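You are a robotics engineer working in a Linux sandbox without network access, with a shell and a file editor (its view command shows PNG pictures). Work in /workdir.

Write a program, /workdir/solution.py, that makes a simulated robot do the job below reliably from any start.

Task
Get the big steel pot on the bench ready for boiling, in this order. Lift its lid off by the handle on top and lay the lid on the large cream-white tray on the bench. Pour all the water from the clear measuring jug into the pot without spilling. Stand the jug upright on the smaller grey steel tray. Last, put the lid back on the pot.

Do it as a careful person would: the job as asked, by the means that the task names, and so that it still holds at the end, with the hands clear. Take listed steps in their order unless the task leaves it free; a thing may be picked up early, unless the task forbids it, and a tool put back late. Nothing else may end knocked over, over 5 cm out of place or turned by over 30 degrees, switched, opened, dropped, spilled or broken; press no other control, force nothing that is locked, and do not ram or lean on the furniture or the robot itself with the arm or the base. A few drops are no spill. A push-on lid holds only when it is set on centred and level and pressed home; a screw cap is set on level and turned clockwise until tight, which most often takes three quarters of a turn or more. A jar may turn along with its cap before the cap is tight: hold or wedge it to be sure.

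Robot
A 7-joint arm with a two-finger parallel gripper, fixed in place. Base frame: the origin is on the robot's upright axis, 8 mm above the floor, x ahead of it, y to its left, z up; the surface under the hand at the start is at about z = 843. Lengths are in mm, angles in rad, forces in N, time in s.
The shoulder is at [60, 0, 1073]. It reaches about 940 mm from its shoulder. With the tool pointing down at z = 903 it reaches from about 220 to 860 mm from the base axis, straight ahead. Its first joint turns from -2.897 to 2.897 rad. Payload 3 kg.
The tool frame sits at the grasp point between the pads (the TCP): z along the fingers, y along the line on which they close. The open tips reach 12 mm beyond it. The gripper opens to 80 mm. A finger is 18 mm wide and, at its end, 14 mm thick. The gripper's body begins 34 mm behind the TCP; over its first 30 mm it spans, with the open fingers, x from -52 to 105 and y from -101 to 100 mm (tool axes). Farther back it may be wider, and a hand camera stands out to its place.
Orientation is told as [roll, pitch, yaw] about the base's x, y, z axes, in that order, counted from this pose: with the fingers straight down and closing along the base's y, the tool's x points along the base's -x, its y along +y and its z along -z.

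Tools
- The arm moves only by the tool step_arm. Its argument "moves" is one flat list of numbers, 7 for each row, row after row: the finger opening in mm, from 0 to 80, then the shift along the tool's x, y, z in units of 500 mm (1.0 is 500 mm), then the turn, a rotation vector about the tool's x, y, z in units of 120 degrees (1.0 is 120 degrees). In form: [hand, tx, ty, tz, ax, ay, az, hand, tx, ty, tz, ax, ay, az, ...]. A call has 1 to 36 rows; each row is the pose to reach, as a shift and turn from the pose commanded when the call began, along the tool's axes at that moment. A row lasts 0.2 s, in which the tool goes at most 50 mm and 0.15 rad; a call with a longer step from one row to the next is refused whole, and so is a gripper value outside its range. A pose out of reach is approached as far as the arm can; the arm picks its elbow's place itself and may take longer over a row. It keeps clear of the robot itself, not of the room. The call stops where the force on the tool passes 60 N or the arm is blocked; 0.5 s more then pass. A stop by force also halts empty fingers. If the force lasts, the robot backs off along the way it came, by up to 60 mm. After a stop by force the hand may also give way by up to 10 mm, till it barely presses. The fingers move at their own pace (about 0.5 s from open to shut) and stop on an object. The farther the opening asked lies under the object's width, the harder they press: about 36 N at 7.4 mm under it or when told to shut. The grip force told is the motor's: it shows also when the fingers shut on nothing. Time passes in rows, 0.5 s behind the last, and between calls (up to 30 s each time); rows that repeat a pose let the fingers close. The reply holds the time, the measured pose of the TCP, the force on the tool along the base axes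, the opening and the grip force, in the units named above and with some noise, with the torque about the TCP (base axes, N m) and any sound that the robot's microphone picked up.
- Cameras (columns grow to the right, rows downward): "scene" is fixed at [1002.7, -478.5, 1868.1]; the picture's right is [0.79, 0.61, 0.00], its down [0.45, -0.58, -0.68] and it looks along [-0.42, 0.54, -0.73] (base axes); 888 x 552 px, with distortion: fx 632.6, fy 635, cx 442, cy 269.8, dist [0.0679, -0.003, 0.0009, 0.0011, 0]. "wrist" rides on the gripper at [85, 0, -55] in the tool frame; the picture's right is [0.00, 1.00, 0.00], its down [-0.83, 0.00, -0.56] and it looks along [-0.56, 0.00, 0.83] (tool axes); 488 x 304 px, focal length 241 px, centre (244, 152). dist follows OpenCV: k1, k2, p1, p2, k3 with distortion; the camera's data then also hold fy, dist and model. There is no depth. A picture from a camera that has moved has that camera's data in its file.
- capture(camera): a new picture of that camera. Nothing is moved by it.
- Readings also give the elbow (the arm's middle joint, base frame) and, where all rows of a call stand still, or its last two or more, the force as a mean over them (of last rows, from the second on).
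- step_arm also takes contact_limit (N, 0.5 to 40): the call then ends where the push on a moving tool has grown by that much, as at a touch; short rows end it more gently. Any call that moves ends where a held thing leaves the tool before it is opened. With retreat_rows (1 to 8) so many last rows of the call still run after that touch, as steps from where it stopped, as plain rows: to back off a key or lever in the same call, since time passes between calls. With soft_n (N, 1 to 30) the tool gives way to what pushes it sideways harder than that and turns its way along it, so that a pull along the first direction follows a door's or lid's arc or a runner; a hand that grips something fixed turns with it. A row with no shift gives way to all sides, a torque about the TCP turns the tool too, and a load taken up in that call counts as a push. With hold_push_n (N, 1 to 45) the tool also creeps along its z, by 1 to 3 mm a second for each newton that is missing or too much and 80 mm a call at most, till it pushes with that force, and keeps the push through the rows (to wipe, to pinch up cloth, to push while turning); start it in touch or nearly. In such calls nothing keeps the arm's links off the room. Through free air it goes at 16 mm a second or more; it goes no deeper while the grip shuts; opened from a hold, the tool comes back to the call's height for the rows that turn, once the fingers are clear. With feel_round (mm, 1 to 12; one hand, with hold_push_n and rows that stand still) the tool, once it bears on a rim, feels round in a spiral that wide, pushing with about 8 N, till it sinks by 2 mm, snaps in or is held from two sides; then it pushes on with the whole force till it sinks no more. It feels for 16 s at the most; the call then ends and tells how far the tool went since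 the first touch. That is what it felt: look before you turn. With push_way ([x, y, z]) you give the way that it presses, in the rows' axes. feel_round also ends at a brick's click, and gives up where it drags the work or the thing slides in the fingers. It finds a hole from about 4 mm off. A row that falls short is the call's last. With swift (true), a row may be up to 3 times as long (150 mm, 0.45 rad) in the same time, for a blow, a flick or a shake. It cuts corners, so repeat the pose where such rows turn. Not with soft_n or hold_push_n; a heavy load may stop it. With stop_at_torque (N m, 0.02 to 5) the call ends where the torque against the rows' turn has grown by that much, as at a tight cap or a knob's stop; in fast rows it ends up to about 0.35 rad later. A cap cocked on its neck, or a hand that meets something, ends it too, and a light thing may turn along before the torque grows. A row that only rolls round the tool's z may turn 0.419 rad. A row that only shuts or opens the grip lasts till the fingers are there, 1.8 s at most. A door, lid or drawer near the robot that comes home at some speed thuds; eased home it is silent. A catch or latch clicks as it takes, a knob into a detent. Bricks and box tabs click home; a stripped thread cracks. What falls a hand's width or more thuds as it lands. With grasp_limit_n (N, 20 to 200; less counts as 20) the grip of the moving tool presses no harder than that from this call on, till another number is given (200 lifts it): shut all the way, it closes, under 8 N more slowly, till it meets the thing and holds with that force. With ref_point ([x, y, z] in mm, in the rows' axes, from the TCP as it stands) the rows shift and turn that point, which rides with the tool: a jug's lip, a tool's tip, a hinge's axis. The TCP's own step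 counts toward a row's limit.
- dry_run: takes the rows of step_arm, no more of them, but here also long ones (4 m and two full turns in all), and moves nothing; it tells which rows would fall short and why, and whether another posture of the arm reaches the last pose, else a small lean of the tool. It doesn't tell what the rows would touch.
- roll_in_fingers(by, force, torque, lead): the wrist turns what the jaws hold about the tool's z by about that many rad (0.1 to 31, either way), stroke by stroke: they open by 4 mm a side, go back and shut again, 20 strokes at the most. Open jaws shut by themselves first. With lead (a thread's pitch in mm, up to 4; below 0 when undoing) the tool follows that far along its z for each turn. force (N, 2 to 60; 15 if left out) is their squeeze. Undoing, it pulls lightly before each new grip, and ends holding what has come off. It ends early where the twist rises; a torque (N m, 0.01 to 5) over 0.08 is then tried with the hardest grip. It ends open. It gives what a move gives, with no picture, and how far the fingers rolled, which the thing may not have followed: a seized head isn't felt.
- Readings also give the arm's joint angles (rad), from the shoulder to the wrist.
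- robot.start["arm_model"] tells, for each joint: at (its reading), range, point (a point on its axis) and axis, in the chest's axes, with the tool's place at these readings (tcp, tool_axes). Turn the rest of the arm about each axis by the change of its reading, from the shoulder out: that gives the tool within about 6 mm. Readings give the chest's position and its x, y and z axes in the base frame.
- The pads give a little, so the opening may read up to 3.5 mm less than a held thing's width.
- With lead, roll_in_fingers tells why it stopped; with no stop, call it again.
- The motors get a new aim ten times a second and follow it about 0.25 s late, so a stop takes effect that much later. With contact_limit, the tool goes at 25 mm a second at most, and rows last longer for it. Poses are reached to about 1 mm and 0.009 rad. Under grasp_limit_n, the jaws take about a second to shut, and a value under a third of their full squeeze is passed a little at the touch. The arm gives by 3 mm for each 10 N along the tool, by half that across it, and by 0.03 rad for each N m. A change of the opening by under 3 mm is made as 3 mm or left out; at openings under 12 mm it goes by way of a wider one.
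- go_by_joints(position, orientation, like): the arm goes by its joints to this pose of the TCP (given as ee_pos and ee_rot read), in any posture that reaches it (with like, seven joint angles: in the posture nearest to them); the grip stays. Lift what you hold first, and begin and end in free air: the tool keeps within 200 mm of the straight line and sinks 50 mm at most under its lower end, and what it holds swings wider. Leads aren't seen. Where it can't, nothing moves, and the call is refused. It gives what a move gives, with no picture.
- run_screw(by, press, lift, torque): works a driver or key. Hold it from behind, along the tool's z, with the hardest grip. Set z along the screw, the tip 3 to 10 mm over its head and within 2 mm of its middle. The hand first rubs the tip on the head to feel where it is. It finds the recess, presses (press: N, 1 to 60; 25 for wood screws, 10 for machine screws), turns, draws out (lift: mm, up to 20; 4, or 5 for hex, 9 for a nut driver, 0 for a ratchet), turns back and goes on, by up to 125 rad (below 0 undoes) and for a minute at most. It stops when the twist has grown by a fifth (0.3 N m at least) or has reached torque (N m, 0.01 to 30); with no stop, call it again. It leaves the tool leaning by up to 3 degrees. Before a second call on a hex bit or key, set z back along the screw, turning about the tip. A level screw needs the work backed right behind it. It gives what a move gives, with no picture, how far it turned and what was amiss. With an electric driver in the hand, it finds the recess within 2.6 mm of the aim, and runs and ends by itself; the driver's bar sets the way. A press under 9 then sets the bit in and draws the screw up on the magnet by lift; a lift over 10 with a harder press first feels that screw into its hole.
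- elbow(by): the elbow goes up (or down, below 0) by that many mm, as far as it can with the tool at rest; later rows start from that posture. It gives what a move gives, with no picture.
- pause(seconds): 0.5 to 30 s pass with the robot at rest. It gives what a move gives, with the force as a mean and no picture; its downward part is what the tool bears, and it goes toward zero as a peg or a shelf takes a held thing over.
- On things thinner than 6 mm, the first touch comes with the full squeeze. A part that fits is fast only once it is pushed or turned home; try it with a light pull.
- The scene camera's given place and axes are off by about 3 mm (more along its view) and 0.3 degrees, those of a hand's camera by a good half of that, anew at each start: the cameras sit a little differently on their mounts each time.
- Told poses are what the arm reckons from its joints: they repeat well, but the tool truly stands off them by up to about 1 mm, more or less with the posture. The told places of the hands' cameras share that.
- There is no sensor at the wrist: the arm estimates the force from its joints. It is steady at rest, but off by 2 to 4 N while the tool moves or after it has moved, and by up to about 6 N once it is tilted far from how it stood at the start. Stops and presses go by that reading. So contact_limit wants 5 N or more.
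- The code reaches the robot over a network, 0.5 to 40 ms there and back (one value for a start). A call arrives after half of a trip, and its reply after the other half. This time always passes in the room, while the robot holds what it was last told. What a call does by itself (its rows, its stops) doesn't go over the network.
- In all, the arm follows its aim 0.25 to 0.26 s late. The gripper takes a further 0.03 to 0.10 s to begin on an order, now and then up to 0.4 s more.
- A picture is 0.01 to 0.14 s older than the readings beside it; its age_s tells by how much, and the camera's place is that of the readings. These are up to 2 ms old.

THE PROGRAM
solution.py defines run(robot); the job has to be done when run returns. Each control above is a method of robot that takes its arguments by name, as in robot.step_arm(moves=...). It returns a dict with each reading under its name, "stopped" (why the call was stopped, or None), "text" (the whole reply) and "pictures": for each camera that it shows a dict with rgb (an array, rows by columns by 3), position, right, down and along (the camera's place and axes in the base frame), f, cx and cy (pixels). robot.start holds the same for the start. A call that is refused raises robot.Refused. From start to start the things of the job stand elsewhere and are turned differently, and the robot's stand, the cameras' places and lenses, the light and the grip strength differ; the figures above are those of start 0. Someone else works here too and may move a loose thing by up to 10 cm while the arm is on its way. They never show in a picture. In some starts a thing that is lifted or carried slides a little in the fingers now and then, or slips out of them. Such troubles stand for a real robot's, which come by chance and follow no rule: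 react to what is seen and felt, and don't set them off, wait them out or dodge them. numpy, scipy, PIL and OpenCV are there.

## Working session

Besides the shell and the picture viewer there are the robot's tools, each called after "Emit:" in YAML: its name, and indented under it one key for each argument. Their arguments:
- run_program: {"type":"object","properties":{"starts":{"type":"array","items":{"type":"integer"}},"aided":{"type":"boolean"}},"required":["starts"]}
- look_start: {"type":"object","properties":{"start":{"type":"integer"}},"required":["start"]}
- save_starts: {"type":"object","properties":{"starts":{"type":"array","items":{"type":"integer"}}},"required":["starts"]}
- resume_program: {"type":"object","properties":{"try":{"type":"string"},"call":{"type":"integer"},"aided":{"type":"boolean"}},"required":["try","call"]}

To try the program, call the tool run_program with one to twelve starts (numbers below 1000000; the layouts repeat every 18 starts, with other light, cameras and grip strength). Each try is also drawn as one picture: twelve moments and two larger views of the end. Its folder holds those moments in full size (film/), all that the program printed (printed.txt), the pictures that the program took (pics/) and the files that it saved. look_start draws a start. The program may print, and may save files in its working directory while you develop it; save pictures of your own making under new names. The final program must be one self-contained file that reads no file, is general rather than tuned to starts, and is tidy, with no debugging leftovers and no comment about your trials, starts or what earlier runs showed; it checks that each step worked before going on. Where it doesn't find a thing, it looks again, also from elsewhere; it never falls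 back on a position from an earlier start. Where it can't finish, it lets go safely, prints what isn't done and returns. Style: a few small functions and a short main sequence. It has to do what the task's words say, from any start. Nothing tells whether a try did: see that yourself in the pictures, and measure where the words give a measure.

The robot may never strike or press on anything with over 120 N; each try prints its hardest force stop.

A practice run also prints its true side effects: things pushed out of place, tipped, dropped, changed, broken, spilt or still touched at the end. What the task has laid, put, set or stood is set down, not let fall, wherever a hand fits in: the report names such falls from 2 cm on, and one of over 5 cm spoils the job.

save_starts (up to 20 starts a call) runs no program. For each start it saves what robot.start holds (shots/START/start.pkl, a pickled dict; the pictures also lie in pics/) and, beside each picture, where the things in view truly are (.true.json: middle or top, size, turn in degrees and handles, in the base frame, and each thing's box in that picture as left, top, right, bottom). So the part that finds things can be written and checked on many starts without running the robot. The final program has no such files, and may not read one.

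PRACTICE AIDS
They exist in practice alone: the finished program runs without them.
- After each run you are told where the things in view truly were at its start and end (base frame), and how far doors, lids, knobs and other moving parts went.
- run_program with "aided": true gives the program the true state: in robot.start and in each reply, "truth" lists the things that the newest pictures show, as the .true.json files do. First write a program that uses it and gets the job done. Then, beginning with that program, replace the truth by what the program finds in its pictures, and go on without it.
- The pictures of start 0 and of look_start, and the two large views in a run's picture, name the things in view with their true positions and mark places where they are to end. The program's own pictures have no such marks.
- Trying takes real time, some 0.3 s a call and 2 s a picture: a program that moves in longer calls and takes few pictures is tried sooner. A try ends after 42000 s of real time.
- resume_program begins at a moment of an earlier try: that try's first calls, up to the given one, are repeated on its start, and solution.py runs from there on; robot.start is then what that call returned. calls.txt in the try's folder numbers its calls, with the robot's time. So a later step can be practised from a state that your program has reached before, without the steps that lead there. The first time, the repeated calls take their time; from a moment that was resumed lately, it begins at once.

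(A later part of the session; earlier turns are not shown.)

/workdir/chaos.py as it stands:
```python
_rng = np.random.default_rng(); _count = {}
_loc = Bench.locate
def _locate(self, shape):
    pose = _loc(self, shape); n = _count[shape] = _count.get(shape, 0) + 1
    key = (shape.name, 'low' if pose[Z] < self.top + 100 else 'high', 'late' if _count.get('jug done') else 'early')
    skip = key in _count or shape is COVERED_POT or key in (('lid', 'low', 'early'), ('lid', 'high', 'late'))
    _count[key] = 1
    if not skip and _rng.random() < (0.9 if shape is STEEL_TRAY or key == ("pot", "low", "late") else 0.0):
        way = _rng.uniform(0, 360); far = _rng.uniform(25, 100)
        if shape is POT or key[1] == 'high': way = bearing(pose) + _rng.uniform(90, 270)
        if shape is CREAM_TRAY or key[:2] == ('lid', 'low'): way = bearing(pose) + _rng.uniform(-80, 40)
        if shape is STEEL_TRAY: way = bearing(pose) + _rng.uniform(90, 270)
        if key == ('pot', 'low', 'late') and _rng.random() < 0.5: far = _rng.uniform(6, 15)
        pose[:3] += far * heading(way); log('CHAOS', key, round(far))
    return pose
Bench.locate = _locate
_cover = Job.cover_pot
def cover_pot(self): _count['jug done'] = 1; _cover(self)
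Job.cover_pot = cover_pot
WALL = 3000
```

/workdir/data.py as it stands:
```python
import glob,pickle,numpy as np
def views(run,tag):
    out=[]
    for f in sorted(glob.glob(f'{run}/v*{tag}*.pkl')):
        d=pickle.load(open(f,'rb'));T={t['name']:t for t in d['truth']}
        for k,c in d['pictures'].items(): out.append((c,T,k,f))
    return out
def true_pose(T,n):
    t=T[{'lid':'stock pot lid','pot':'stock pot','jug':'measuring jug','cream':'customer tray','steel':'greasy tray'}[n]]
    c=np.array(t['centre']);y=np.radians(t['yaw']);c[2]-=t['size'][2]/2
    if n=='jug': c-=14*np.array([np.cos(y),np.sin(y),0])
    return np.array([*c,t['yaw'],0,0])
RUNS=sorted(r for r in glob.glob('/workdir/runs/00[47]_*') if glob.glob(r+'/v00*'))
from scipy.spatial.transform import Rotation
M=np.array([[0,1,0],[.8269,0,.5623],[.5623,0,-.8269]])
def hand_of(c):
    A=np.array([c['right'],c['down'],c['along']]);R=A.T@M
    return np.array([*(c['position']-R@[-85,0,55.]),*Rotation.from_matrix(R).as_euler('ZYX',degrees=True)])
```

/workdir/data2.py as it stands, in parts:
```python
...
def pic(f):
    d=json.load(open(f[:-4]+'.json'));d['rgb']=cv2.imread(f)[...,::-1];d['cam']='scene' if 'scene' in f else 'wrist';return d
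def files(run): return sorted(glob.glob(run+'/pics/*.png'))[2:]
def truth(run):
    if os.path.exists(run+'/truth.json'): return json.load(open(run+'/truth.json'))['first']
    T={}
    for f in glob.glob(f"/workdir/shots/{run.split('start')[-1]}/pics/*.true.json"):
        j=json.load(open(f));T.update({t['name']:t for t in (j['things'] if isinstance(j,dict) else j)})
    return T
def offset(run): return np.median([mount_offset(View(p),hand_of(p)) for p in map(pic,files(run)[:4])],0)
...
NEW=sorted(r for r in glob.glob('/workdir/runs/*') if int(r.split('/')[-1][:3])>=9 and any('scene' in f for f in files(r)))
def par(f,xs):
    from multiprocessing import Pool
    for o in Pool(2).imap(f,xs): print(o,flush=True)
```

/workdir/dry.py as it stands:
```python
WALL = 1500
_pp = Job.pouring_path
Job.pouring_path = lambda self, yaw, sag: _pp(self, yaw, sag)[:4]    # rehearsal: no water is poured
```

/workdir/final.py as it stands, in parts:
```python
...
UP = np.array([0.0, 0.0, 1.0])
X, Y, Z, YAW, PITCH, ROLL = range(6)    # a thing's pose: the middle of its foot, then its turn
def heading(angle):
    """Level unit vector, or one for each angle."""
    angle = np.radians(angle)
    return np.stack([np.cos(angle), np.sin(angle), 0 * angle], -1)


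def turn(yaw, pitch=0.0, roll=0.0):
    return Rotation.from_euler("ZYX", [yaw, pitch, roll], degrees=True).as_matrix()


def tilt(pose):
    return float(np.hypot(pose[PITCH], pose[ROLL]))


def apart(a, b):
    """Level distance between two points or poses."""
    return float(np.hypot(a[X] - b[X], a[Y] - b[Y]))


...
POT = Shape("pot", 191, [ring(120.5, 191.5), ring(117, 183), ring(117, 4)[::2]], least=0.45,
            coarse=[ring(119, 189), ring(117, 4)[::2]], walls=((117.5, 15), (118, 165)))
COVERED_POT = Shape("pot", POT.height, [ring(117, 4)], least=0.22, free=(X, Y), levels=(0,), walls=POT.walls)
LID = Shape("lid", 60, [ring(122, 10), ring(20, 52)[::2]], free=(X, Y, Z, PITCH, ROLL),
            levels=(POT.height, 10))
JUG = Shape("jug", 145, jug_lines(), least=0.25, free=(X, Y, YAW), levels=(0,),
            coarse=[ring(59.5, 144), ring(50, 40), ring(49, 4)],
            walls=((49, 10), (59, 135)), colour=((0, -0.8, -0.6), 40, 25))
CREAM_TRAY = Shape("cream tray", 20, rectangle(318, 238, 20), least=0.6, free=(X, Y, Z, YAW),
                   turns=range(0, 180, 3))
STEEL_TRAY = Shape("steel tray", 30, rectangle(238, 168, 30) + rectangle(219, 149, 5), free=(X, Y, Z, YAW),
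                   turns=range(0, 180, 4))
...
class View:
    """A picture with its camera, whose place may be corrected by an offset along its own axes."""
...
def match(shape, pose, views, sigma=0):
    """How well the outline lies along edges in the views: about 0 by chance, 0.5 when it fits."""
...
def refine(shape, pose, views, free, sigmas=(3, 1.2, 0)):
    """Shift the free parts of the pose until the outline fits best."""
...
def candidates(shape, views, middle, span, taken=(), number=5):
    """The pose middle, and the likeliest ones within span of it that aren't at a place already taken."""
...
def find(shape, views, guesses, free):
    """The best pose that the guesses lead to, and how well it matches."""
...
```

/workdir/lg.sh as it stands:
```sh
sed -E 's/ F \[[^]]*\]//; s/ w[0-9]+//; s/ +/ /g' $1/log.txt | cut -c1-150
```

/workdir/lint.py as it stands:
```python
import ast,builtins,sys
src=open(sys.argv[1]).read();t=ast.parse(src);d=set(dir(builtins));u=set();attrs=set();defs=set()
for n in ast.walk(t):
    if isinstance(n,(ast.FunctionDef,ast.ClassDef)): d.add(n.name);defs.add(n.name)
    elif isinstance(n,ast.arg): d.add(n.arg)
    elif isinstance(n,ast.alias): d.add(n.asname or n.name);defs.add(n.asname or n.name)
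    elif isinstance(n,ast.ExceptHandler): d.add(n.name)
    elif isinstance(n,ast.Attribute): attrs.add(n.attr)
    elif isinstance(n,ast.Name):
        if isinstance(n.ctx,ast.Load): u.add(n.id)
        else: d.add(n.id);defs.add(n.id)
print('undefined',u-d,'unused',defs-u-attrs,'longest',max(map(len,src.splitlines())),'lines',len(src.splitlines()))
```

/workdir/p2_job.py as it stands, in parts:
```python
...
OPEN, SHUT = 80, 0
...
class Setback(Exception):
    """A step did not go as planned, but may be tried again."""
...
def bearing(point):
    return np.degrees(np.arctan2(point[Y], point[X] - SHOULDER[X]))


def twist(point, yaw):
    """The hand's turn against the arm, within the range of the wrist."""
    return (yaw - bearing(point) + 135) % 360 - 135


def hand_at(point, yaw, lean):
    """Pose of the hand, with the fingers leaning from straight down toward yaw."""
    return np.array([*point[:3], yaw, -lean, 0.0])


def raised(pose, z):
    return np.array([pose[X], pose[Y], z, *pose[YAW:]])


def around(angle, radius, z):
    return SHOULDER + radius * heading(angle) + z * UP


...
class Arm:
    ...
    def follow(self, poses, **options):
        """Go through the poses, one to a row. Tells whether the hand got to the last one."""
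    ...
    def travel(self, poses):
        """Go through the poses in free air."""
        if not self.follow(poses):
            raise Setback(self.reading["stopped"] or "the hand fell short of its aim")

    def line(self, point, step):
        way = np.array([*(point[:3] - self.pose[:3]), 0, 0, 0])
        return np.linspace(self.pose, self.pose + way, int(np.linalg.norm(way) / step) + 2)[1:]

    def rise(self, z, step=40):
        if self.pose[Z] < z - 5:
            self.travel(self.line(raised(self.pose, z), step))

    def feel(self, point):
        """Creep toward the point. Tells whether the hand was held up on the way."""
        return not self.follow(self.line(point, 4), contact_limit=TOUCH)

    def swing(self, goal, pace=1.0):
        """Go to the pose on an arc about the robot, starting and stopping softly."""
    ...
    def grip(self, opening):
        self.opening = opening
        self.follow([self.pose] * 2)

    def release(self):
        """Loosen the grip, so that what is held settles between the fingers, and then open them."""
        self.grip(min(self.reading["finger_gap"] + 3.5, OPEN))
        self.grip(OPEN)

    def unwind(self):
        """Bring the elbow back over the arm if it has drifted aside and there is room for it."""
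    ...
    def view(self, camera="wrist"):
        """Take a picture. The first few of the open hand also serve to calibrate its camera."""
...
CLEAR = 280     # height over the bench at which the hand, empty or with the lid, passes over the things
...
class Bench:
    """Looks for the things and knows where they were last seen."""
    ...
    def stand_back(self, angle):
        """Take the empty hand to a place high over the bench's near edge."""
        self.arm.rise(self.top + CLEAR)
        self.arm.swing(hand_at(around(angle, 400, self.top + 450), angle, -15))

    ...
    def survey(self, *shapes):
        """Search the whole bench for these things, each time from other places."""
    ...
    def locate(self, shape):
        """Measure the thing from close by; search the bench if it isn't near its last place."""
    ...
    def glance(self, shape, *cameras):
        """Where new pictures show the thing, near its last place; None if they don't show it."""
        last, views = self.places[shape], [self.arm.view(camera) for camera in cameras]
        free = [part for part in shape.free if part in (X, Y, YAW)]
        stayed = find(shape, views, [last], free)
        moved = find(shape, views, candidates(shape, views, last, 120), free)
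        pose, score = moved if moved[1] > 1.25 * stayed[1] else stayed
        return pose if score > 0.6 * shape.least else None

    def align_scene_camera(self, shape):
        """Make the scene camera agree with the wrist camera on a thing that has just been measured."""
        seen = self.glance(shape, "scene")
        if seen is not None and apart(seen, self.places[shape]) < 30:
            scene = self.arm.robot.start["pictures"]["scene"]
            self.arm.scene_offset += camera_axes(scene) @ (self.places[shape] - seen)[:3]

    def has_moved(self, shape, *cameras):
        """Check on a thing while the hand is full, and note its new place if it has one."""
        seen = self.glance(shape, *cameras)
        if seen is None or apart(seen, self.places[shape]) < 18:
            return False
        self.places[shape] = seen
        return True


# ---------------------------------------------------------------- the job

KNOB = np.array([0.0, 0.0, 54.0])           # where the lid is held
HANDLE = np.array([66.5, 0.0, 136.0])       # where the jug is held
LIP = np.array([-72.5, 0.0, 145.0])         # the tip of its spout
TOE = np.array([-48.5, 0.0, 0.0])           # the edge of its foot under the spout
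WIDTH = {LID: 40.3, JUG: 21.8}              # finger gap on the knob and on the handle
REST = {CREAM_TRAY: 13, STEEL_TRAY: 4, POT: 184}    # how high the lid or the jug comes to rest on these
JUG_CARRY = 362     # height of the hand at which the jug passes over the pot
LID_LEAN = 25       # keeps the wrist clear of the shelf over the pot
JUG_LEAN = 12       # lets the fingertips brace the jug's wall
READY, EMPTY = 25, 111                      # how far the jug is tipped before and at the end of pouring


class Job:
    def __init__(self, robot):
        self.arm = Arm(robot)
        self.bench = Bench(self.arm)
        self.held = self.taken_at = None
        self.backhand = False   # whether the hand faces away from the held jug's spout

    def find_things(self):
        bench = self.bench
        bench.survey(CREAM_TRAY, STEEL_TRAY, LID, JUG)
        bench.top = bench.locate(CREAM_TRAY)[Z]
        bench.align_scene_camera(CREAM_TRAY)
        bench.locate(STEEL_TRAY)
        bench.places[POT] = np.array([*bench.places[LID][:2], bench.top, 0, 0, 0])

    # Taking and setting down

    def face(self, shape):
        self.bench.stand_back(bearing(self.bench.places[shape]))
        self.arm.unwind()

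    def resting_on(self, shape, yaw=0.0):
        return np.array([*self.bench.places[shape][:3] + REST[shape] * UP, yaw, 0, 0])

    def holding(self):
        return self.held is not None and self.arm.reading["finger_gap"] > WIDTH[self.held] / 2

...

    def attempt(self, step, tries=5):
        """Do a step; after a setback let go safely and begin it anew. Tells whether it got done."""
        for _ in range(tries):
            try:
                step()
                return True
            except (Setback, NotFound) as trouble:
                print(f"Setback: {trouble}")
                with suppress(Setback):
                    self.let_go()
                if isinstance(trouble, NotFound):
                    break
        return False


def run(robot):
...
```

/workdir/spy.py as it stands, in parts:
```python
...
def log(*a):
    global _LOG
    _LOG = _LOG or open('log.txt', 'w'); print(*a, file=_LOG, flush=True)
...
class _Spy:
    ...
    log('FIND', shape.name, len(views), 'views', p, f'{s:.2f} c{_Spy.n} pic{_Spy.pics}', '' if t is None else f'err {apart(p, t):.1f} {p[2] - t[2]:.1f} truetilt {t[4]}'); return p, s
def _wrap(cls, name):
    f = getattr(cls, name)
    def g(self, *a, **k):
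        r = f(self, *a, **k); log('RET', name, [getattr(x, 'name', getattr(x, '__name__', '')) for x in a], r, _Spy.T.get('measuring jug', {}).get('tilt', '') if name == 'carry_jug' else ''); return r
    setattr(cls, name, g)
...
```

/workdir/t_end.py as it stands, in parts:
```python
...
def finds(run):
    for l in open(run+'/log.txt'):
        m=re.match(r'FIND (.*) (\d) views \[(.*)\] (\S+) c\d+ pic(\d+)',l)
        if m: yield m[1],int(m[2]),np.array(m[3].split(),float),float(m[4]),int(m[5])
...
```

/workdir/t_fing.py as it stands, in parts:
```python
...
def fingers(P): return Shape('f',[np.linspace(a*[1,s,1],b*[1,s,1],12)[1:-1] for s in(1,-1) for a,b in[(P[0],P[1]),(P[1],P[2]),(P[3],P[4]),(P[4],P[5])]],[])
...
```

```bash
cd /workdir; cp p2_job.py p2_old.py; python3 - <<'E'
s=open('p2_job.py').read()
head=s[:s.index('# ---------------------------------------------------------------- the job')]
head=head.replace('''        stayed = find(shape, views, [last], free)
        moved = find(shape, views, candidates(shape, views, last, 120), free)
        pose, score = moved if moved[1] > 1.25 * stayed[1] else stayed
        return pose if score > 0.6 * shape.least else None
''','''        stayed = refine(shape, last, views, free, (1.2, 0))
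        moved, score = find(shape, views, candidates(shape, views, last, 120), free)
        pose = moved if score > 1.25 * match(shape, stayed, views) else stayed
        return pose if match(shape, pose, views) > 0.6 * shape.least else None
''')
job='''# ---------------------------------------------------------------- the job

KNOB = np.array([0.0, 0.0, 54.0])           # where the lid is held
HANDLE = np.array([66.5, 0.0, 136.0])       # where the jug is held
PIVOT = np.array([78.5, 0.0, 121.0])        # about which it turns if it slides in the fingers
LIP = np.array([-72.5, 0.0, 145.0])         # the tip of its spout
TOE = np.array([-48.5, 0.0, 0.0])           # the edge of its foot under the spout
WIDTH = {LID: 40.3, JUG: 21.8}              # finger gap on the knob and on the handle
CARRY = {LID: CLEAR, JUG: 362}              # height of the hand at which these pass over the pot
REST = {CREAM_TRAY: 13, STEEL_TRAY: 4, POT: 184}    # how high the lid or the jug comes to rest on these
LID_LEAN = 25       # keeps the wrist clear of the shelf over the pot
JUG_LEAN = 12       # lets the fingertips brace the jug's wall
SAGS = range(-21, 23)                       # how far the jug may tip in the fingers
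READY, EMPTY = 25, 111                      # how far it is tipped before and at the end of pouring


def jug_with(part, point, yaw, tipped=0.0):
    """Pose of the jug with that part at the point, its handle toward yaw, tipped toward its spout."""
    return np.array([*point - turn(yaw, -tipped) @ part, yaw, -tipped, 0])


class Job:
    def __init__(self, robot):
        self.arm = Arm(robot)
        self.bench = Bench(self.arm)
        self.held = None
        self.backhand = False   # whether the hand faces away from the held jug's spout
        self.sag = 0            # how far the held jug has tipped in the fingers

    def find_things(self):
        bench = self.bench
        bench.survey(CREAM_TRAY, STEEL_TRAY, LID, JUG)
        bench.top = bench.locate(CREAM_TRAY)[Z]
        bench.align_scene_camera(CREAM_TRAY)
        bench.locate(STEEL_TRAY)
        bench.places[POT] = np.array([*bench.places[LID][:2], bench.top, 0, 0, 0])

    # Taking and setting down

    def face(self, shape):
        self.bench.stand_back(bearing(self.bench.places[shape]))
        self.arm.unwind()

    def resting_on(self, shape, yaw=0.0, above=0.0):
        return np.array([*self.bench.places[shape][:3] + (REST[shape] + above) * UP, yaw, 0, 0])

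    def hand_on(self, shape, pose):
        return self.lid_hand(pose) if shape is LID else self.jug_hand(pose)

    def holding(self):
        return self.held is not None and self.arm.reading["finger_gap"] > WIDTH[self.held] / 2

    def check_hold(self):
        if not self.holding():
            raise Setback(f"the {self.held.name} slipped out of the fingers")

    def take(self, shape, hand, approach):
        """Come along approach to the hand pose, grip the thing and lift it to its carrying height."""
        arm, bench = self.arm, self.bench
        arm.swing(hand - [*approach, 0, 0, 0])
        seen = bench.glance(shape, "wrist")
        if seen is None or apart(seen, bench.places[shape]) > 13:
            raise Setback(f"the {shape.name} is not seen where it was")
        if arm.feel(hand):
            raise Setback(f"the hand met something on its way to the {shape.name}")
        arm.grip(SHUT)
        if abs(arm.reading["finger_gap"] - WIDTH[shape]) > 3:
            raise Setback(f"the fingers missed the {shape.name}'s handle")
        self.held = shape
        arm.rise(bench.top + CARRY[shape], step=6.5)
        self.check_hold()

    def carry_over(self, place):
        self.arm.swing(raised(self.hand_on(self.held, place), self.bench.top + CARRY[self.held]), 0.8)

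    def set_down(self, place):
        """Lower the held thing until it rests in that pose, and let go."""
        arm = self.arm
        for _ in range(3):
            hand = self.hand_on(self.held, place)
            arm.swing(raised(hand, hand[Z] + 42), 0.6)
            rests = arm.feel(hand[:3] - 20 * UP)
            self.check_hold()
            early = arm.pose[Z] - hand[Z]
            if rests and (early < 20 if self.held is LID else -6 < early < 10):
                arm.release()
                self.bench.places[self.held], self.held = place, None
                return
            # A jug that hangs askew touches too early or too late, and is levelled by that measure.
            askew = np.interp(early, [-15, -5, 2, 37], [-21, -10, 0, 20])
            self.sag = np.clip(self.sag + round(askew), SAGS[0], SAGS[-1])
        raise Setback(f"the {self.held.name} did not come to rest at the right height")

    def let_go(self):
        """Put whatever is held back where it was taken from, and lift the open hand clear."""
        arm, bench = self.arm, self.bench
        arm.grip(arm.opening)   # lets the fingers finish closing after a slip
        with suppress(Setback):
            if self.holding():
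                self.sag = 0
                arm.rise(bench.top + CARRY[self.held], step=15)
                self.carry_over(bench.places[self.held])
                self.set_down(bench.places[self.held])
        if self.holding():
            arm.feel(raised(arm.pose, bench.top + 40))
        if self.held is not None:
            bench.places[self.held][:2], self.held = arm.pose[:2], None
        arm.release()
        arm.rise(bench.top + CLEAR + 20)

    # The lid

    def lid_hand(self, lid):
        """The hand on the knob of a lid in that pose; low down it comes from the side, for elbow room."""
        axes = turn(*lid[YAW:]) if tilt(lid) > 2.2 else np.eye(3)
        yaw = bearing(lid) + (50 if lid[Z] < self.bench.top + POT.height / 2 else 0)
        angles = Rotation.from_matrix(axes @ turn(yaw, -LID_LEAN)).as_euler("ZYX", degrees=True)
        return np.array([*lid[:3] + axes @ KNOB, *angles])

    def move_lid(self, onto):
        """Carry the lid onto the middle of a thing. Returns the pose in which it is seen afterwards."""
        arm, bench = self.arm, self.bench
        hand = self.lid_hand(bench.locate(LID))
        self.take(LID, hand, turn(*hand[YAW:]) @ (-70 * UP))
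        self.carry_over(self.resting_on(onto))
        if bench.has_moved(onto, "scene"):
            self.carry_over(self.resting_on(onto))
        self.set_down(self.resting_on(onto))
        arm.travel(arm.line(arm.pose[:3] + turn(*arm.pose[YAW:]) @ (70 * UP), 30))
        return bench.locate(LID)

    def lay_lid_on_tray(self):
        self.face(LID)
        lid = self.move_lid(CREAM_TRAY)
        if apart(lid, self.bench.locate(CREAM_TRAY)) > 35 or tilt(lid) > 6:
            raise Setback("the lid does not lie flat on the cream tray")

    def cover_pot(self):
        bench = self.bench
        self.face(POT)
        shape = COVERED_POT if bench.places[LID][Z] > bench.top + POT.height / 2 else POT
        bench.places[shape] = bench.places[POT]
        pot = bench.places[POT] = bench.locate(shape)
        lid = self.move_lid(POT)
        if apart(lid, pot) > 6 or tilt(lid) > 1.7:
            raise Setback("the lid does not sit level in the pot")

    # The jug

    def jug_hand(self, jug):
        """The hand on the handle of a jug in that pose."""
        point = jug[:3] + turn(*jug[YAW:]) @ (PIVOT + turn(0, self.sag) @ (HANDLE - PIVOT))
        lean = JUG_LEAN + self.sag + jug[PITCH]
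        return hand_at(point, jug[YAW], -lean) if self.backhand else hand_at(point, jug[YAW] + 180, lean)

    def take_jug(self):
        jug = self.bench.locate(JUG)
        self.backhand = not -100 < twist(jug[:3] + turn(jug[YAW]) @ HANDLE, jug[YAW] + 180) < 135
        self.sag = 0
        self.take(JUG, self.jug_hand(jug), -110 * UP)

    def aloft(self, angle, radius, yaw):
        """Pose of the upright jug in a hand that is at that place, high over the things."""
        return jug_with(HANDLE, around(angle, radius, self.bench.top + CARRY[JUG]), yaw)

    def carry_jug(self, jug):
        """Carry the jug to an upright pose, and see how far it has tipped in the fingers."""
        self.arm.swing(self.jug_hand(jug), 0.75)
        self.check_hold()
        pivot, views = jug[:3] + turn(jug[YAW]) @ PIVOT, [self.arm.view()]
        poses = [jug_with(PIVOT, pivot, jug[YAW], sag - self.sag) for sag in SAGS]
        self.sag = SAGS[np.argmax([match(JUG, pose, views, 1.2) for pose in poses])]

    def pouring_path(self, yaw):
        """Hand poses that tip the jug with its lip low over the pot and its body clear of the rim."""
        pot, path = self.bench.places[POT], []
        for tipped in range(READY, EMPTY + self.sag + 1):
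            height = POT.height + 18 + max(4, (turn(yaw, -tipped) @ (LIP - TOE))[Z])
            short = np.interp(tipped, [READY, 42, 60], [135, 80, 45])   # out from under the shelf
            lip = pot[:3] - short * heading(bearing(pot)) + height * UP
            path.append(self.jug_hand(jug_with(LIP, lip, yaw, tipped)))
        return path

    def pour(self):
        arm, bench = self.arm, self.bench
        self.face(POT)
        pot = bench.locate(POT)
        bench.align_scene_camera(POT)
        bench.top = bench.places[JUG][Z] = pot[Z]
        yaw = bearing(pot) + 70
        self.take_jug()
        beside = self.aloft(bearing(self.pouring_path(yaw)[0]), 480, yaw)
        self.carry_jug(beside)
        arm.swing(self.pouring_path(yaw)[0], 0.55)
        if bench.has_moved(POT, "scene"):
            arm.swing(self.pouring_path(yaw)[0], 0.55)
        path = self.pouring_path(yaw)
        drained = arm.follow(path + [path[-1]] * 10)
        reached = int(np.argmin([np.linalg.norm((pose - arm.pose)[:3]) for pose in path]))
        arm.travel(path[reached:0:-5] + [path[0]])
        arm.swing(self.jug_hand(beside))
        if not drained:
            raise Setback("the jug was not tipped far enough to empty it")

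    def stand_jug_on_tray(self):
        bench = self.bench
        if self.held is None:
            bench.locate(STEEL_TRAY)
            self.take_jug()
        angle = bearing(bench.places[STEEL_TRAY])
        yaw = angle + (165 if self.backhand else 180)
        self.carry_jug(self.aloft(angle, 550, yaw))
        self.carry_jug(self.resting_on(STEEL_TRAY, yaw, 80))
        if bench.has_moved(STEEL_TRAY, "wrist", "scene"):
            self.carry_jug(self.resting_on(STEEL_TRAY, yaw, 80))
        self.set_down(self.resting_on(STEEL_TRAY, yaw))
        jug, tray = bench.locate(JUG), bench.places[STEEL_TRAY]
        if any(abs((jug - tray)[:3] @ turn(tray[YAW]))[:2] > (62, 28)):
            raise Setback("the jug does not stand on the steel tray")

'''
tail=s[s.index('    def attempt(self'):]
open('p2_job.py','w').write(head+job+tail)
s=open('spy.py').read()
s=s.replace("_Spy.T.get('measuring jug', {}).get('tilt', '') if name == 'carry_jug' else '')","f\"{self.sag} {_true_sag(self)}\" if name == 'carry_jug' else '')")
s=s.replace("def _wrap(","""def _true_sag(job):
    t = _Spy.T.get('measuring jug')
    if not t: return ''
    h = job.arm.pose; yaw = h[YAW] + (0 if job.backhand else 180)
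    rel = (np.array(t['centre']) - h[:3]) @ turn(yaw)
    comp = (h[PITCH] if job.backhand else -h[PITCH]) - JUG_LEAN
    return round(comp + t['tilt'] * (1 if np.degrees(np.arctan2(-rel[2], -rel[0])) > 50.2 else -1))
_release = Arm.release
def _rel(self):
    log('RELEASE', {k: _Spy.T[k]['tilt'] for k in ('measuring jug', 'stock pot lid') if k in _Spy.T}); _release(self)
Arm.release = _rel
def _wrap(""")
open('spy.py','w').write(s)
open('dry.py','w').write('''WALL = 1500
_pp = Job.pouring_path
Job.pouring_path = lambda self, yaw: _pp(self, yaw)[:4]    # rehearsal: no water is poured
''')
E
cat p1_vision.py p2_job.py > final.py; python3 lint.py final.py; cat t_gl.py; grep "steel tray 2 views" runs/018_start307/log.txt
```

```text
undefined set() unused {'run', '_', '__init__'} longest 109 lines 753
from data2 import *
from t_end import finds
N={'pot':'pot','cream tray':'cream','steel tray':'steel'}
def one(run):
    o=run[-12:];T=truth(run);fs=files(run);off=offset(run);seen=set()
    for f in finds(run):
        if f[1]==1 and f[0] in N and f[4] not in seen:
            seen.add(f[4]);sh=SH[N[f[0]]];tp=true_pose(T,N[f[0]]);vs=load(fs[f[4]-1:f[4]],off);fr=[p for p in sh.free if p!=Z]
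            p,s=find(sh,vs,[tp],fr);R=[find(sh,vs,[c],fr) for c in candidates(sh,vs,tp,120)]
            o+=f" |{f[0][:3]} {apart(p,tp):.0f} {s:.2f}/{max([b for a,b in R if apart(a,tp)>20]+[0]):.2f}"
    return o
par(one,[r for r in NEW if '010_start106' not in r])
FIND steel tray 2 views [ 333.7 -568.8  856.5   54.2    0.     0. ] 0.90 c19 pic10 err 1.9 -0.5 truetilt 0.0
FIND steel tray 2 views [ 333.4 -568.5  856.5   54.1    0.     0. ] 0.62 c95 pic37 err 1.5 -0.5 truetilt 0.0
FIND steel tray 2 views [ 333.5 -568.5  856.5   54.1    0.     0. ] 0.62 c95 pic37 err 1.6 -0.5 truetilt 0.0
```

```bash
cd /workdir; python3 - <<'E'
s=open('p2_job.py').read()
s=s.replace('''        jug, tray = bench.locate(JUG), bench.places[STEEL_TRAY]
''','''        jug = bench.locate(JUG)
        bench.has_moved(STEEL_TRAY, "wrist", "scene")
        tray = bench.places[STEEL_TRAY]
''')
open('p2_job.py','w').write(s)
E
cat p1_vision.py p2_job.py > final.py; grep -c MOVED runs/01[3458]*/log.txt | grep -v ':0' | tr '\n' ' '; sed -n 1,12p t_end.py; cat > t_gl2.py <<'E'
from data2 import *
from t_end import finds
import final as F
N={'pot':('pot',F.POT),'cream tray':('cream',F.CREAM_TRAY),'steel tray':('steel',F.STEEL_TRAY)}
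class O: pass
def one(run):
    o=run[-12:];T=truth(run);fs=files(run);off=offset(run);seen=set();rng=np.random.default_rng(1)
    arm=O();arm.robot=O();arm.robot.start={'pictures':{'scene':pic(run+'/pics/000_scene.png')}};arm.scene_offset=np.zeros(3)
    b=F.Bench(arm);first=set()
    for f in finds(run):
        if f[0] in N and f[4] not in seen and 'scene' in fs[f[4]-1] and f[1]<=2:
            seen.add(f[4]);n,sh=N[f[0]];tp=true_pose(T,n);P={p['cam']:p for p in map(pic,fs[f[4]-f[1]:f[4]])}
            arm.view=lambda c:F.View(P[c],arm.scene_offset if c=='scene' else off)
            b.places[sh]=tp.copy()
            if n not in first and n!='steel':
                first.add(n);b.align_scene_camera(sh);continue
            if (n,1) in first: continue
            first.add((n,1));o+=f' |{n}'
            for d in (0,40,90):
                b.places[sh]=tp+[*(d*heading(rng.uniform(0,360))),0,0,0];g=b.glance(sh,*P)
                o+=' -' if g is None else f' {apart(g,tp):.0f}'
    return o
par(one,[r for r in NEW if r.split('/')[-1][:3] in ('013','014','015','018')])
E
python3 t_gl2.py
```

```text
runs/014_start201/log.txt:1 runs/014_start202/log.txt:1 runs/014_start217/log.txt:1 runs/015_start225/log.txt:3 runs/018_start301/log.txt:3 from data2 import *
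KN=Shape('k',0,[ring(20,52)[::2]],[]);KN2=Shape('k',0,[ring(20,54)[::2],ring(16,60)[::2]],[])
BODY=Shape('b',0,[ring(117,4)],[],walls=((117.5,15),(118,165)))
def finds(run):
    for l in open(run+'/log.txt'):
        m=re.match(r'FIND (.*) (\d) views \[(.*)\] (\S+) c\d+ pic(\d+)',l)
        if m: yield m[1],int(m[2]),np.array(m[3].split(),float),float(m[4]),int(m[5])
def one(run):
    o=run[-8:]
    if run in OLD:
        off=np.median([mount_offset(View(v[0]),hand_of(v[0])) for v in old_views(run,'survey')],0);W=old_views(run,'_end')
        if len(W)<2 or 'stock pot lid' not in W[-1][1]: return o
013_start101 |pot 1 2 1
013_start106 |pot 0 0 0
013_start121 |pot 2 1 1
014_start201
014_start202 |pot 2 1 1
014_start205 |pot 1 1 0
014_start206 |pot 1 1 1
014_start210 |pot 1 1 1
014_start213 |pot 0 0 0
014_start217
014_start219 |pot 1 1 1
015_start201 |cream 0 1 0 |pot 0 0 0 |steel 4 4 3
015_start217 |cream 1 1 1 |pot 0 0 0 |steel 5 5 5
015_start225 |cream 0 0 0 |pot 0 1 1 |steel 1 1 1
015_start230 |cream 0 0 0 |pot 1 0 0 |steel 2 2 2
015_start236 |cream 1 1 1 |pot 1 1 1 |steel 2 2 2
018_start225 |cream 0 0 0 |pot 1 1 1 |steel 2 2 2
018_start300 |cream 2 26 26
018_start301 |cream 1 4 4 |pot 2 2 2 |steel 2 18 2
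018_start302 |cream 0 0 0 |pot 0 0 0 |steel 2 2 2
018_start303 |cream 0 0 0 |pot 0 0 0 |steel 1 1 1
018_start304 |cream 1 1 1 |pot 3 3 3 |steel 1 1 1
018_start305 |cream 1 24 24 |pot 0 0 0 |steel 2 2 1
018_start306 |cream 2 2 2 |pot 0 0 0 |steel 4 4 4
018_start307 |cream 0 0 0 |pot 1 1 1 |steel 2 2 2
018_start308 |cream 1 27 26
018_start309 |cream 1 0 1 |pot 0 0 0 |steel 2 2 2
018_start310 |cream 0 0 0 |pot 0 0 0 |steel 2 2 2
```

```bash
cd /workdir; grep MOVED runs/014*/log.txt; cat > wet.py <<'E'
WALL = 2000
_pp = Job.pouring_path    # rehearsal: the water is poured beside the pot, to practise with the empty jug
Job.pouring_path = lambda self, yaw: [p - [*np.interp(i, [0, 20], [60, 200]) * heading(bearing(self.bench.places[POT])), 0, 0, 0] for i, p in enumerate(_pp(self, yaw))]
E
cat final.py spy.py wet.py > solution.py
```

```text
runs/014_start201/log.txt:MOVED measuring jug [  9. -21. -11.] 179.3
runs/014_start202/log.txt:MOVED measuring jug [ 6.  0. -6.] 196.5
runs/014_start217/log.txt:MOVED measuring jug [ 16. -12.  -8.] 208.7
```

Emit:
run_program:
  starts: [301,206,300,225]
  aided: true

```text
start 301: the program ran to its end; ended at 378 s after 169 calls; force stops 0; side effects: spilled 277 ml or g; something was spilt; picture: runs/020_start301/film.png
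truly, at the start (base frame, mm): stock pot lid middle [471.0, 531.0, 1071.0], turned -38.0 degrees; customer tray middle [144.0, 554.0, 860.0], turned 151.0 degrees; measuring jug middle [449.0, 210.0, 922.0], turned -4.0 degrees; stock pot middle [559.0, 462.0, 946.0], turned 52.0 degrees; greasy tray middle [737.0, 61.0, 865.0], turned 153.0 degrees
truly, at the end (base frame, mm): stock pot lid middle [555.0, 460.0, 1065.0], turned -56.0 degrees; customer tray middle [141.0, 551.0, 860.0], turned 150.0 degrees; measuring jug middle [724.0, 64.0, 926.0], turned 170.0 degrees; stock pot middle [558.0, 461.0, 946.0], turned 52.0 degrees; greasy tray middle [737.0, 61.0, 865.0], turned 153.0 degrees
truly, parts that move: film wrapper power switch turns from 0 (shut) to 90 (open) degrees: 0 at the start, 0 to 0 on the way, 0 at the end; packing bench drawer one slides from 0 (shut) to 288 (open) mm: 0 at the start, 0 to 0 on the way, -0 at the end; packing bench drawer two slides from 0 (shut) to 288 (open) mm: 0 at the start, 0 to 0 on the way, 0 at the end; utensil steriliser door turns from 0 (shut) to 105 (open) degrees: 0 at the start, 0 to 0 on the way, 0 at the end
Setback: stopped in row 7: the held thing left the tool; the commanded pose is now the measured one
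Setback: stopped in row 11: the held thing left the tool; the commanded pose is now the measured one
Setback: stopped in row 6: the held thing left the tool; the commanded pose is now the measured one
Done.
time 378.3 wall 1084

start 206: the program ran to its end; ended at 279 s after 116 calls; force stops 0; side effects: spilled 304 ml or g; something was spilt; picture: runs/020_start206/film.png
truly, at the start (base frame, mm): stock pot lid middle [493.0, 434.0, 1073.0], turned -42.0 degrees; customer tray middle [122.0, 471.0, 862.0], turned 48.0 degrees; measuring jug middle [413.0, 71.0, 924.0], turned -42.0 degrees; stock pot middle [495.0, 351.0, 948.0], turned -70.0 degrees; greasy tray middle [729.0, -61.0, 867.0], turned 11.0 degrees
truly, at the end (base frame, mm): stock pot lid middle [495.0, 350.0, 1066.0], turned -44.0 degrees; customer tray middle [122.0, 471.0, 862.0], turned 48.0 degrees; measuring jug middle [718.0, -59.0, 928.0], turned 175.0 degrees; stock pot middle [495.0, 351.0, 948.0], turned -70.0 degrees; greasy tray middle [729.0, -61.0, 867.0], turned 11.0 degrees
truly, parts that move: film wrapper power switch turns from 0 (shut) to 90 (open) degrees: 0 at the start, 0 to 0 on the way, 0 at the end; packing bench drawer two slides from 0 (shut) to 288 (open) mm: 0 at the start, 0 to 0 on the way, 0 at the end; packing bench drawer one slides from 0 (shut) to 288 (open) mm: 0 at the start, 0 to 0 on the way, -0 at the end; utensil steriliser door turns from 0 (shut) to 105 (open) degrees: 0 at the start, 0 to 0 on the way, 0 at the end
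Done.
time 279.1 wall 945

start 300: the program ran to its end; ended at 272 s after 116 calls; force stops 0; side effects: spilled 278 ml or g; something was spilt; picture: runs/020_start300/film.png
truly, at the start (base frame, mm): stock pot lid middle [581.0, 414.0, 1080.0], turned -43.0 degrees; customer tray middle [233.0, 419.0, 868.0], turned -42.0 degrees; measuring jug middle [515.0, 82.0, 931.0], turned 63.0 degrees; stock pot middle [666.0, 397.0, 954.0], turned -37.0 degrees; greasy tray middle [758.0, -127.0, 873.0], turned -119.0 degrees
truly, at the end (base frame, mm): stock pot lid middle [667.0, 398.0, 1073.0], turned -49.0 degrees; customer tray middle [233.0, 419.0, 868.0], turned -42.0 degrees; measuring jug middle [749.0, -119.0, 935.0], turned 155.0 degrees; stock pot middle [666.0, 397.0, 954.0], turned -37.0 degrees; greasy tray middle [758.0, -127.0, 873.0], turned -119.0 degrees
truly, parts that move: film wrapper power switch turns from 0 (shut) to 90 (open) degrees: 0 at the start, 0 to 0 on the way, 0 at the end; packing bench drawer one slides from 0 (shut) to 288 (open) mm: 0 at the start, 0 to 0 on the way, 0 at the end; packing bench drawer two slides from 0 (shut) to 288 (open) mm: 0 at the start, 0 to 0 on the way, 0 at the end; utensil steriliser door turns from 0 (shut) to 105 (open) degrees: 0 at the start, 0 to 0 on the way, 0 at the end
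Done.
time 272.0 wall 807

start 225: the program ran to its end; ended at 314 s after 136 calls; force stops 0; side effects: spilled 279 ml or g; something was spilt; picture: runs/020_start225/film.png
truly, at the start (base frame, mm): stock pot lid middle [573.0, 321.0, 1077.0], turned -51.0 degrees; customer tray middle [292.0, 367.0, 866.0], turned 25.0 degrees; measuring jug middle [444.0, 44.0, 928.0], turned 56.0 degrees; stock pot middle [644.0, 232.0, 952.0], turned 39.0 degrees; greasy tray middle [823.0, -303.0, 871.0], turned -36.0 degrees
truly, at the end (base frame, mm): stock pot lid middle [644.0, 231.0, 1070.0], turned -61.0 degrees; customer tray middle [291.0, 367.0, 866.0], turned 25.0 degrees; measuring jug middle [814.0, -294.0, 932.0], turned 143.0 degrees; stock pot middle [644.0, 232.0, 952.0], turned 39.0 degrees; greasy tray middle [823.0, -303.0, 871.0], turned -36.0 degrees
truly, parts that move: film wrapper power switch turns from 0 (shut) to 90 (open) degrees: 0 at the start, 0 to 0 on the way, 0 at the end; utensil steriliser door turns from 0 (shut) to 105 (open) degrees: -0 at the start, -0 to -0 on the way, -0 at the end; packing bench drawer two slides from 0 (shut) to 288 (open) mm: 0 at the start, 0 to 0 on the way, 0 at the end; packing bench drawer one slides from 0 (shut) to 288 (open) mm: 0 at the start, 0 to 0 on the way, 0 at the end; packing bench drawer three slides from 0 (shut) to 288 (open) mm: 0 at the start, 0 to 0 on the way, 0 at the end
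Setback: stopped in row 7: the held thing left the tool; the commanded pose is now the measured one
Done.
time 313.8 wall 938
```

```bash
cd /workdir; for s in 301 206 300 225; do echo $s $(grep -h "RET carry_jug\|RELEASE" runs/020_start$s/log.txt | sed "s/RET carry_jug \[''\] None/sag/; s/'measuring jug'/j/; s/'stock pot lid'/l/; s/RELEASE/R/" | tr '\n' ';'); done; bash lg.sh runs/020_start301 | grep -B2 -A3 "held thing left" | sed -E 's/ q \[[^]]*\]//' | cut -c1-110; bash lg.sh runs/020_start301 | tail -16 | sed -E 's/ q \[[^]]*\]//' | cut -c1-110
```

```text
301 R {j: 0, l: 0};sag 10 9;sag 8 9;sag 15 14;R {j: 0, l: 0};R {j: 0, l: 0};R {j: 0, l: 0};R {j: 0, l: 0};R {j: 0, l: 0};
206 R {j: 0, l: 0};sag 0 0;sag 0 1;sag -1 0;R {j: 1, l: 0};R {j: 0, l: 3};
300 R {j: 0, l: 0};sag 0 -1;sag -2 0;sag -1 0;R {j: 1, l: 0};R {j: 0, l: 0};
225 R {j: 0, l: 0};sag 1 0;sag 7 7;sag 6 7;R {j: 0, l: 0};R {j: 0, l: 0};R {j: 0, l: 4};
 c101 step t237.1 [146.5, 550.0, 916.0] [ 0. -24.8 130.8] gap 80.0 
 c102 step t238.8 [146.5, 549.9, 916.1] [ 0. -24.7 130.8] gap 40.0 
 c103 step t240.4 [146.4, 549.8, 955.8] [ 0. -24.8 130.7] gap 0.0 stopped in row 7: the held thing left the to
 c104 step t241.4 [146.4, 549.8, 955.6] [ 0. -24.8 130.7] gap 0.0 
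RELEASE {'measuring jug': 0, 'stock pot lid': 0}
 c105 step t242.3 [146.5, 549.8, 955.6] [ 0. -24.8 130.7] gap 4.0 
--
 c119 step t272.5 [145.3, 547.0, 916.1] [ 0. -24.7 130.9] gap 79.8 
 c120 step t273.8 [145.1, 547.1, 916.0] [ 0. -24.7 131. ] gap 40.0 
 c121 step t276.2 [145.1, 546.9, 981.7] [ -0.1 -24.7 130.9] gap 0.0 stopped in row 11: the held thing left the
 c122 step t277.2 [145.2, 547.0, 981.2] [ -0.1 -24.7 130.9] gap 0.0 
RELEASE {'measuring jug': 0, 'stock pot lid': 0}
 c123 step t278.1 [145.2, 547.0, 981.3] [ -0.1 -24.7 130.9] gap 4.0 
--
 c137 step t311.3 [144.8, 547.5, 916.0] [ 0.1 -25.1 131.6] gap 80.0 
 c138 step t312.6 [144.8, 547.2, 914.9] [ 0.1 -25.1 131.6] gap 39.9 
 c139 step t314.1 [144.8, 546.9, 946.8] [ 0. -25.1 131.5] gap 0.0 stopped in row 6: the held thing left the to
 c140 step t315.0 [144.8, 546.9, 946.8] [ 0.1 -25.1 131.5] gap 0.0 
RELEASE {'measuring jug': 0, 'stock pot lid': 0}
 c141 step t316.2 [144.8, 546.9, 946.8] [ 0.1 -25.1 131.5] gap 4.0 
 c156 step t347.8 [142.3, 546.9, 916.0] [ 0. -25.2 131.6] gap 40.0 
 c157 step t354.9 [141.6, 546.6, 1129.8] [ 0. -25.2 131.6] gap 40.0 
 c158 step t360.3 [558.5, 463.1, 1130.4] [ -0.3 -25.3 43.3] gap 40.0 
FIND pot 1 views [557.1 462.9 849.3 0. 0. 0. ] 0.47 c159 pic57 err 2.1 -1.2 truetilt 0.0
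RET has_moved ['pot', ''] False 
 c160 step t361.2 [558.2, 462.3, 1129.8] [ 0.2 -25. 42.6] gap 40.0 
 c161 step t364.3 [557.5, 463.0, 1090.1] [ 0.6 -25.1 42.5] gap 39.9 stopped in row 13: the force on the tool c
RELEASE {'measuring jug': 0, 'stock pot lid': 0}
 c162 step t365.4 [557.4, 462.3, 1090.6] [ 0.3 -24.7 42.6] gap 42.9 
 c163 step t366.6 [557.4, 462.3, 1090.6] [ 0.3 -24.7 42.6] gap 80.0 
 c164 step t367.7 [535.6, 442.0, 1154.1] [ 0.3 -24.6 42.6] gap 80.0 
 c165 step t370.2 [425.0, 460.4, 1251.2] [ -0.2 -11.5 1. ] gap 80.0 
 c167 step t374.4 [546.3, 329.2, 1251.4] [ 0. -11.4 84.8] gap 80.0 
FIND lid 2 views [ 554.6 460. 1033.8 0. 0.1 0.1] 0.68 c168 pic59 err 0.4 -1.2 truetilt 0.0
RET attempt ['cover_pot'] True 
 c169 step t378.3 [390.7, 225.0, 1299.5] [ 0. 14.9 33.8] gap 80.0 
```

```bash
cd /workdir; for s in 301 206 300 225; do grep -B2 "RET has_moved \['steel" runs/020_start$s/log.txt | tail -2 | cut -c1-120; done; python3 - <<'E'
s=open('p2_job.py').read()
s=s.replace('''        """Check on a thing while the hand is full, and note its new place if it has one."""''','''        """Check on a thing from where the hand is. Tells whether it has moved."""''')
s=s.replace('has_moved','update_place').replace('tries=5','tries=7')
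s=s.replace('''        path = self.pouring_path(yaw)
''','''        path, sag_before = self.pouring_path(yaw), self.sag
''')
s=s.replace('''        arm.swing(self.jug_hand(beside))
        if not drained:
''','''        self.carry_jug(beside)
        if not drained or self.sag < sag_before - 15:
''')
open('p2_job.py','w').write(s)
E
sed -i 's/has_moved/update_place/' spy.py chaos.py; cat p1_vision.py p2_job.py > final.py; python3 lint.py final.py; cat final.py spy.py dry.py > solution.py
```

```text
FIND steel tray 2 views [739.5  60.9 848.3 153.4   0.    0. ] 0.67 c89 pic36 err 2.5 -1.7 truetilt 0.0
RET has_moved ['steel tray', '', ''] False 
FIND steel tray 2 views [730.9 -60.5 851.6  10.7   0.    0. ] 0.85 c90 pic36 err 2.0 -0.4 truetilt 0.0
RET has_moved ['steel tray', '', ''] False 
FIND steel tray 2 views [ 760.3 -127.2  858.3   61.3    0.     0. ] 0.79 c90 pic36 err 2.4 0.3 truetilt 0.0
RET has_moved ['steel tray', '', ''] False 
FIND steel tray 2 views [ 824.7 -302.8  855.2  144.4    0.     0. ] 0.50 c91 pic36 err 1.7 -0.8 truetilt 0.0
RET has_moved ['steel tray', '', ''] False 
undefined set() unused {'_', '__init__', 'run'} longest 109 lines 755
```

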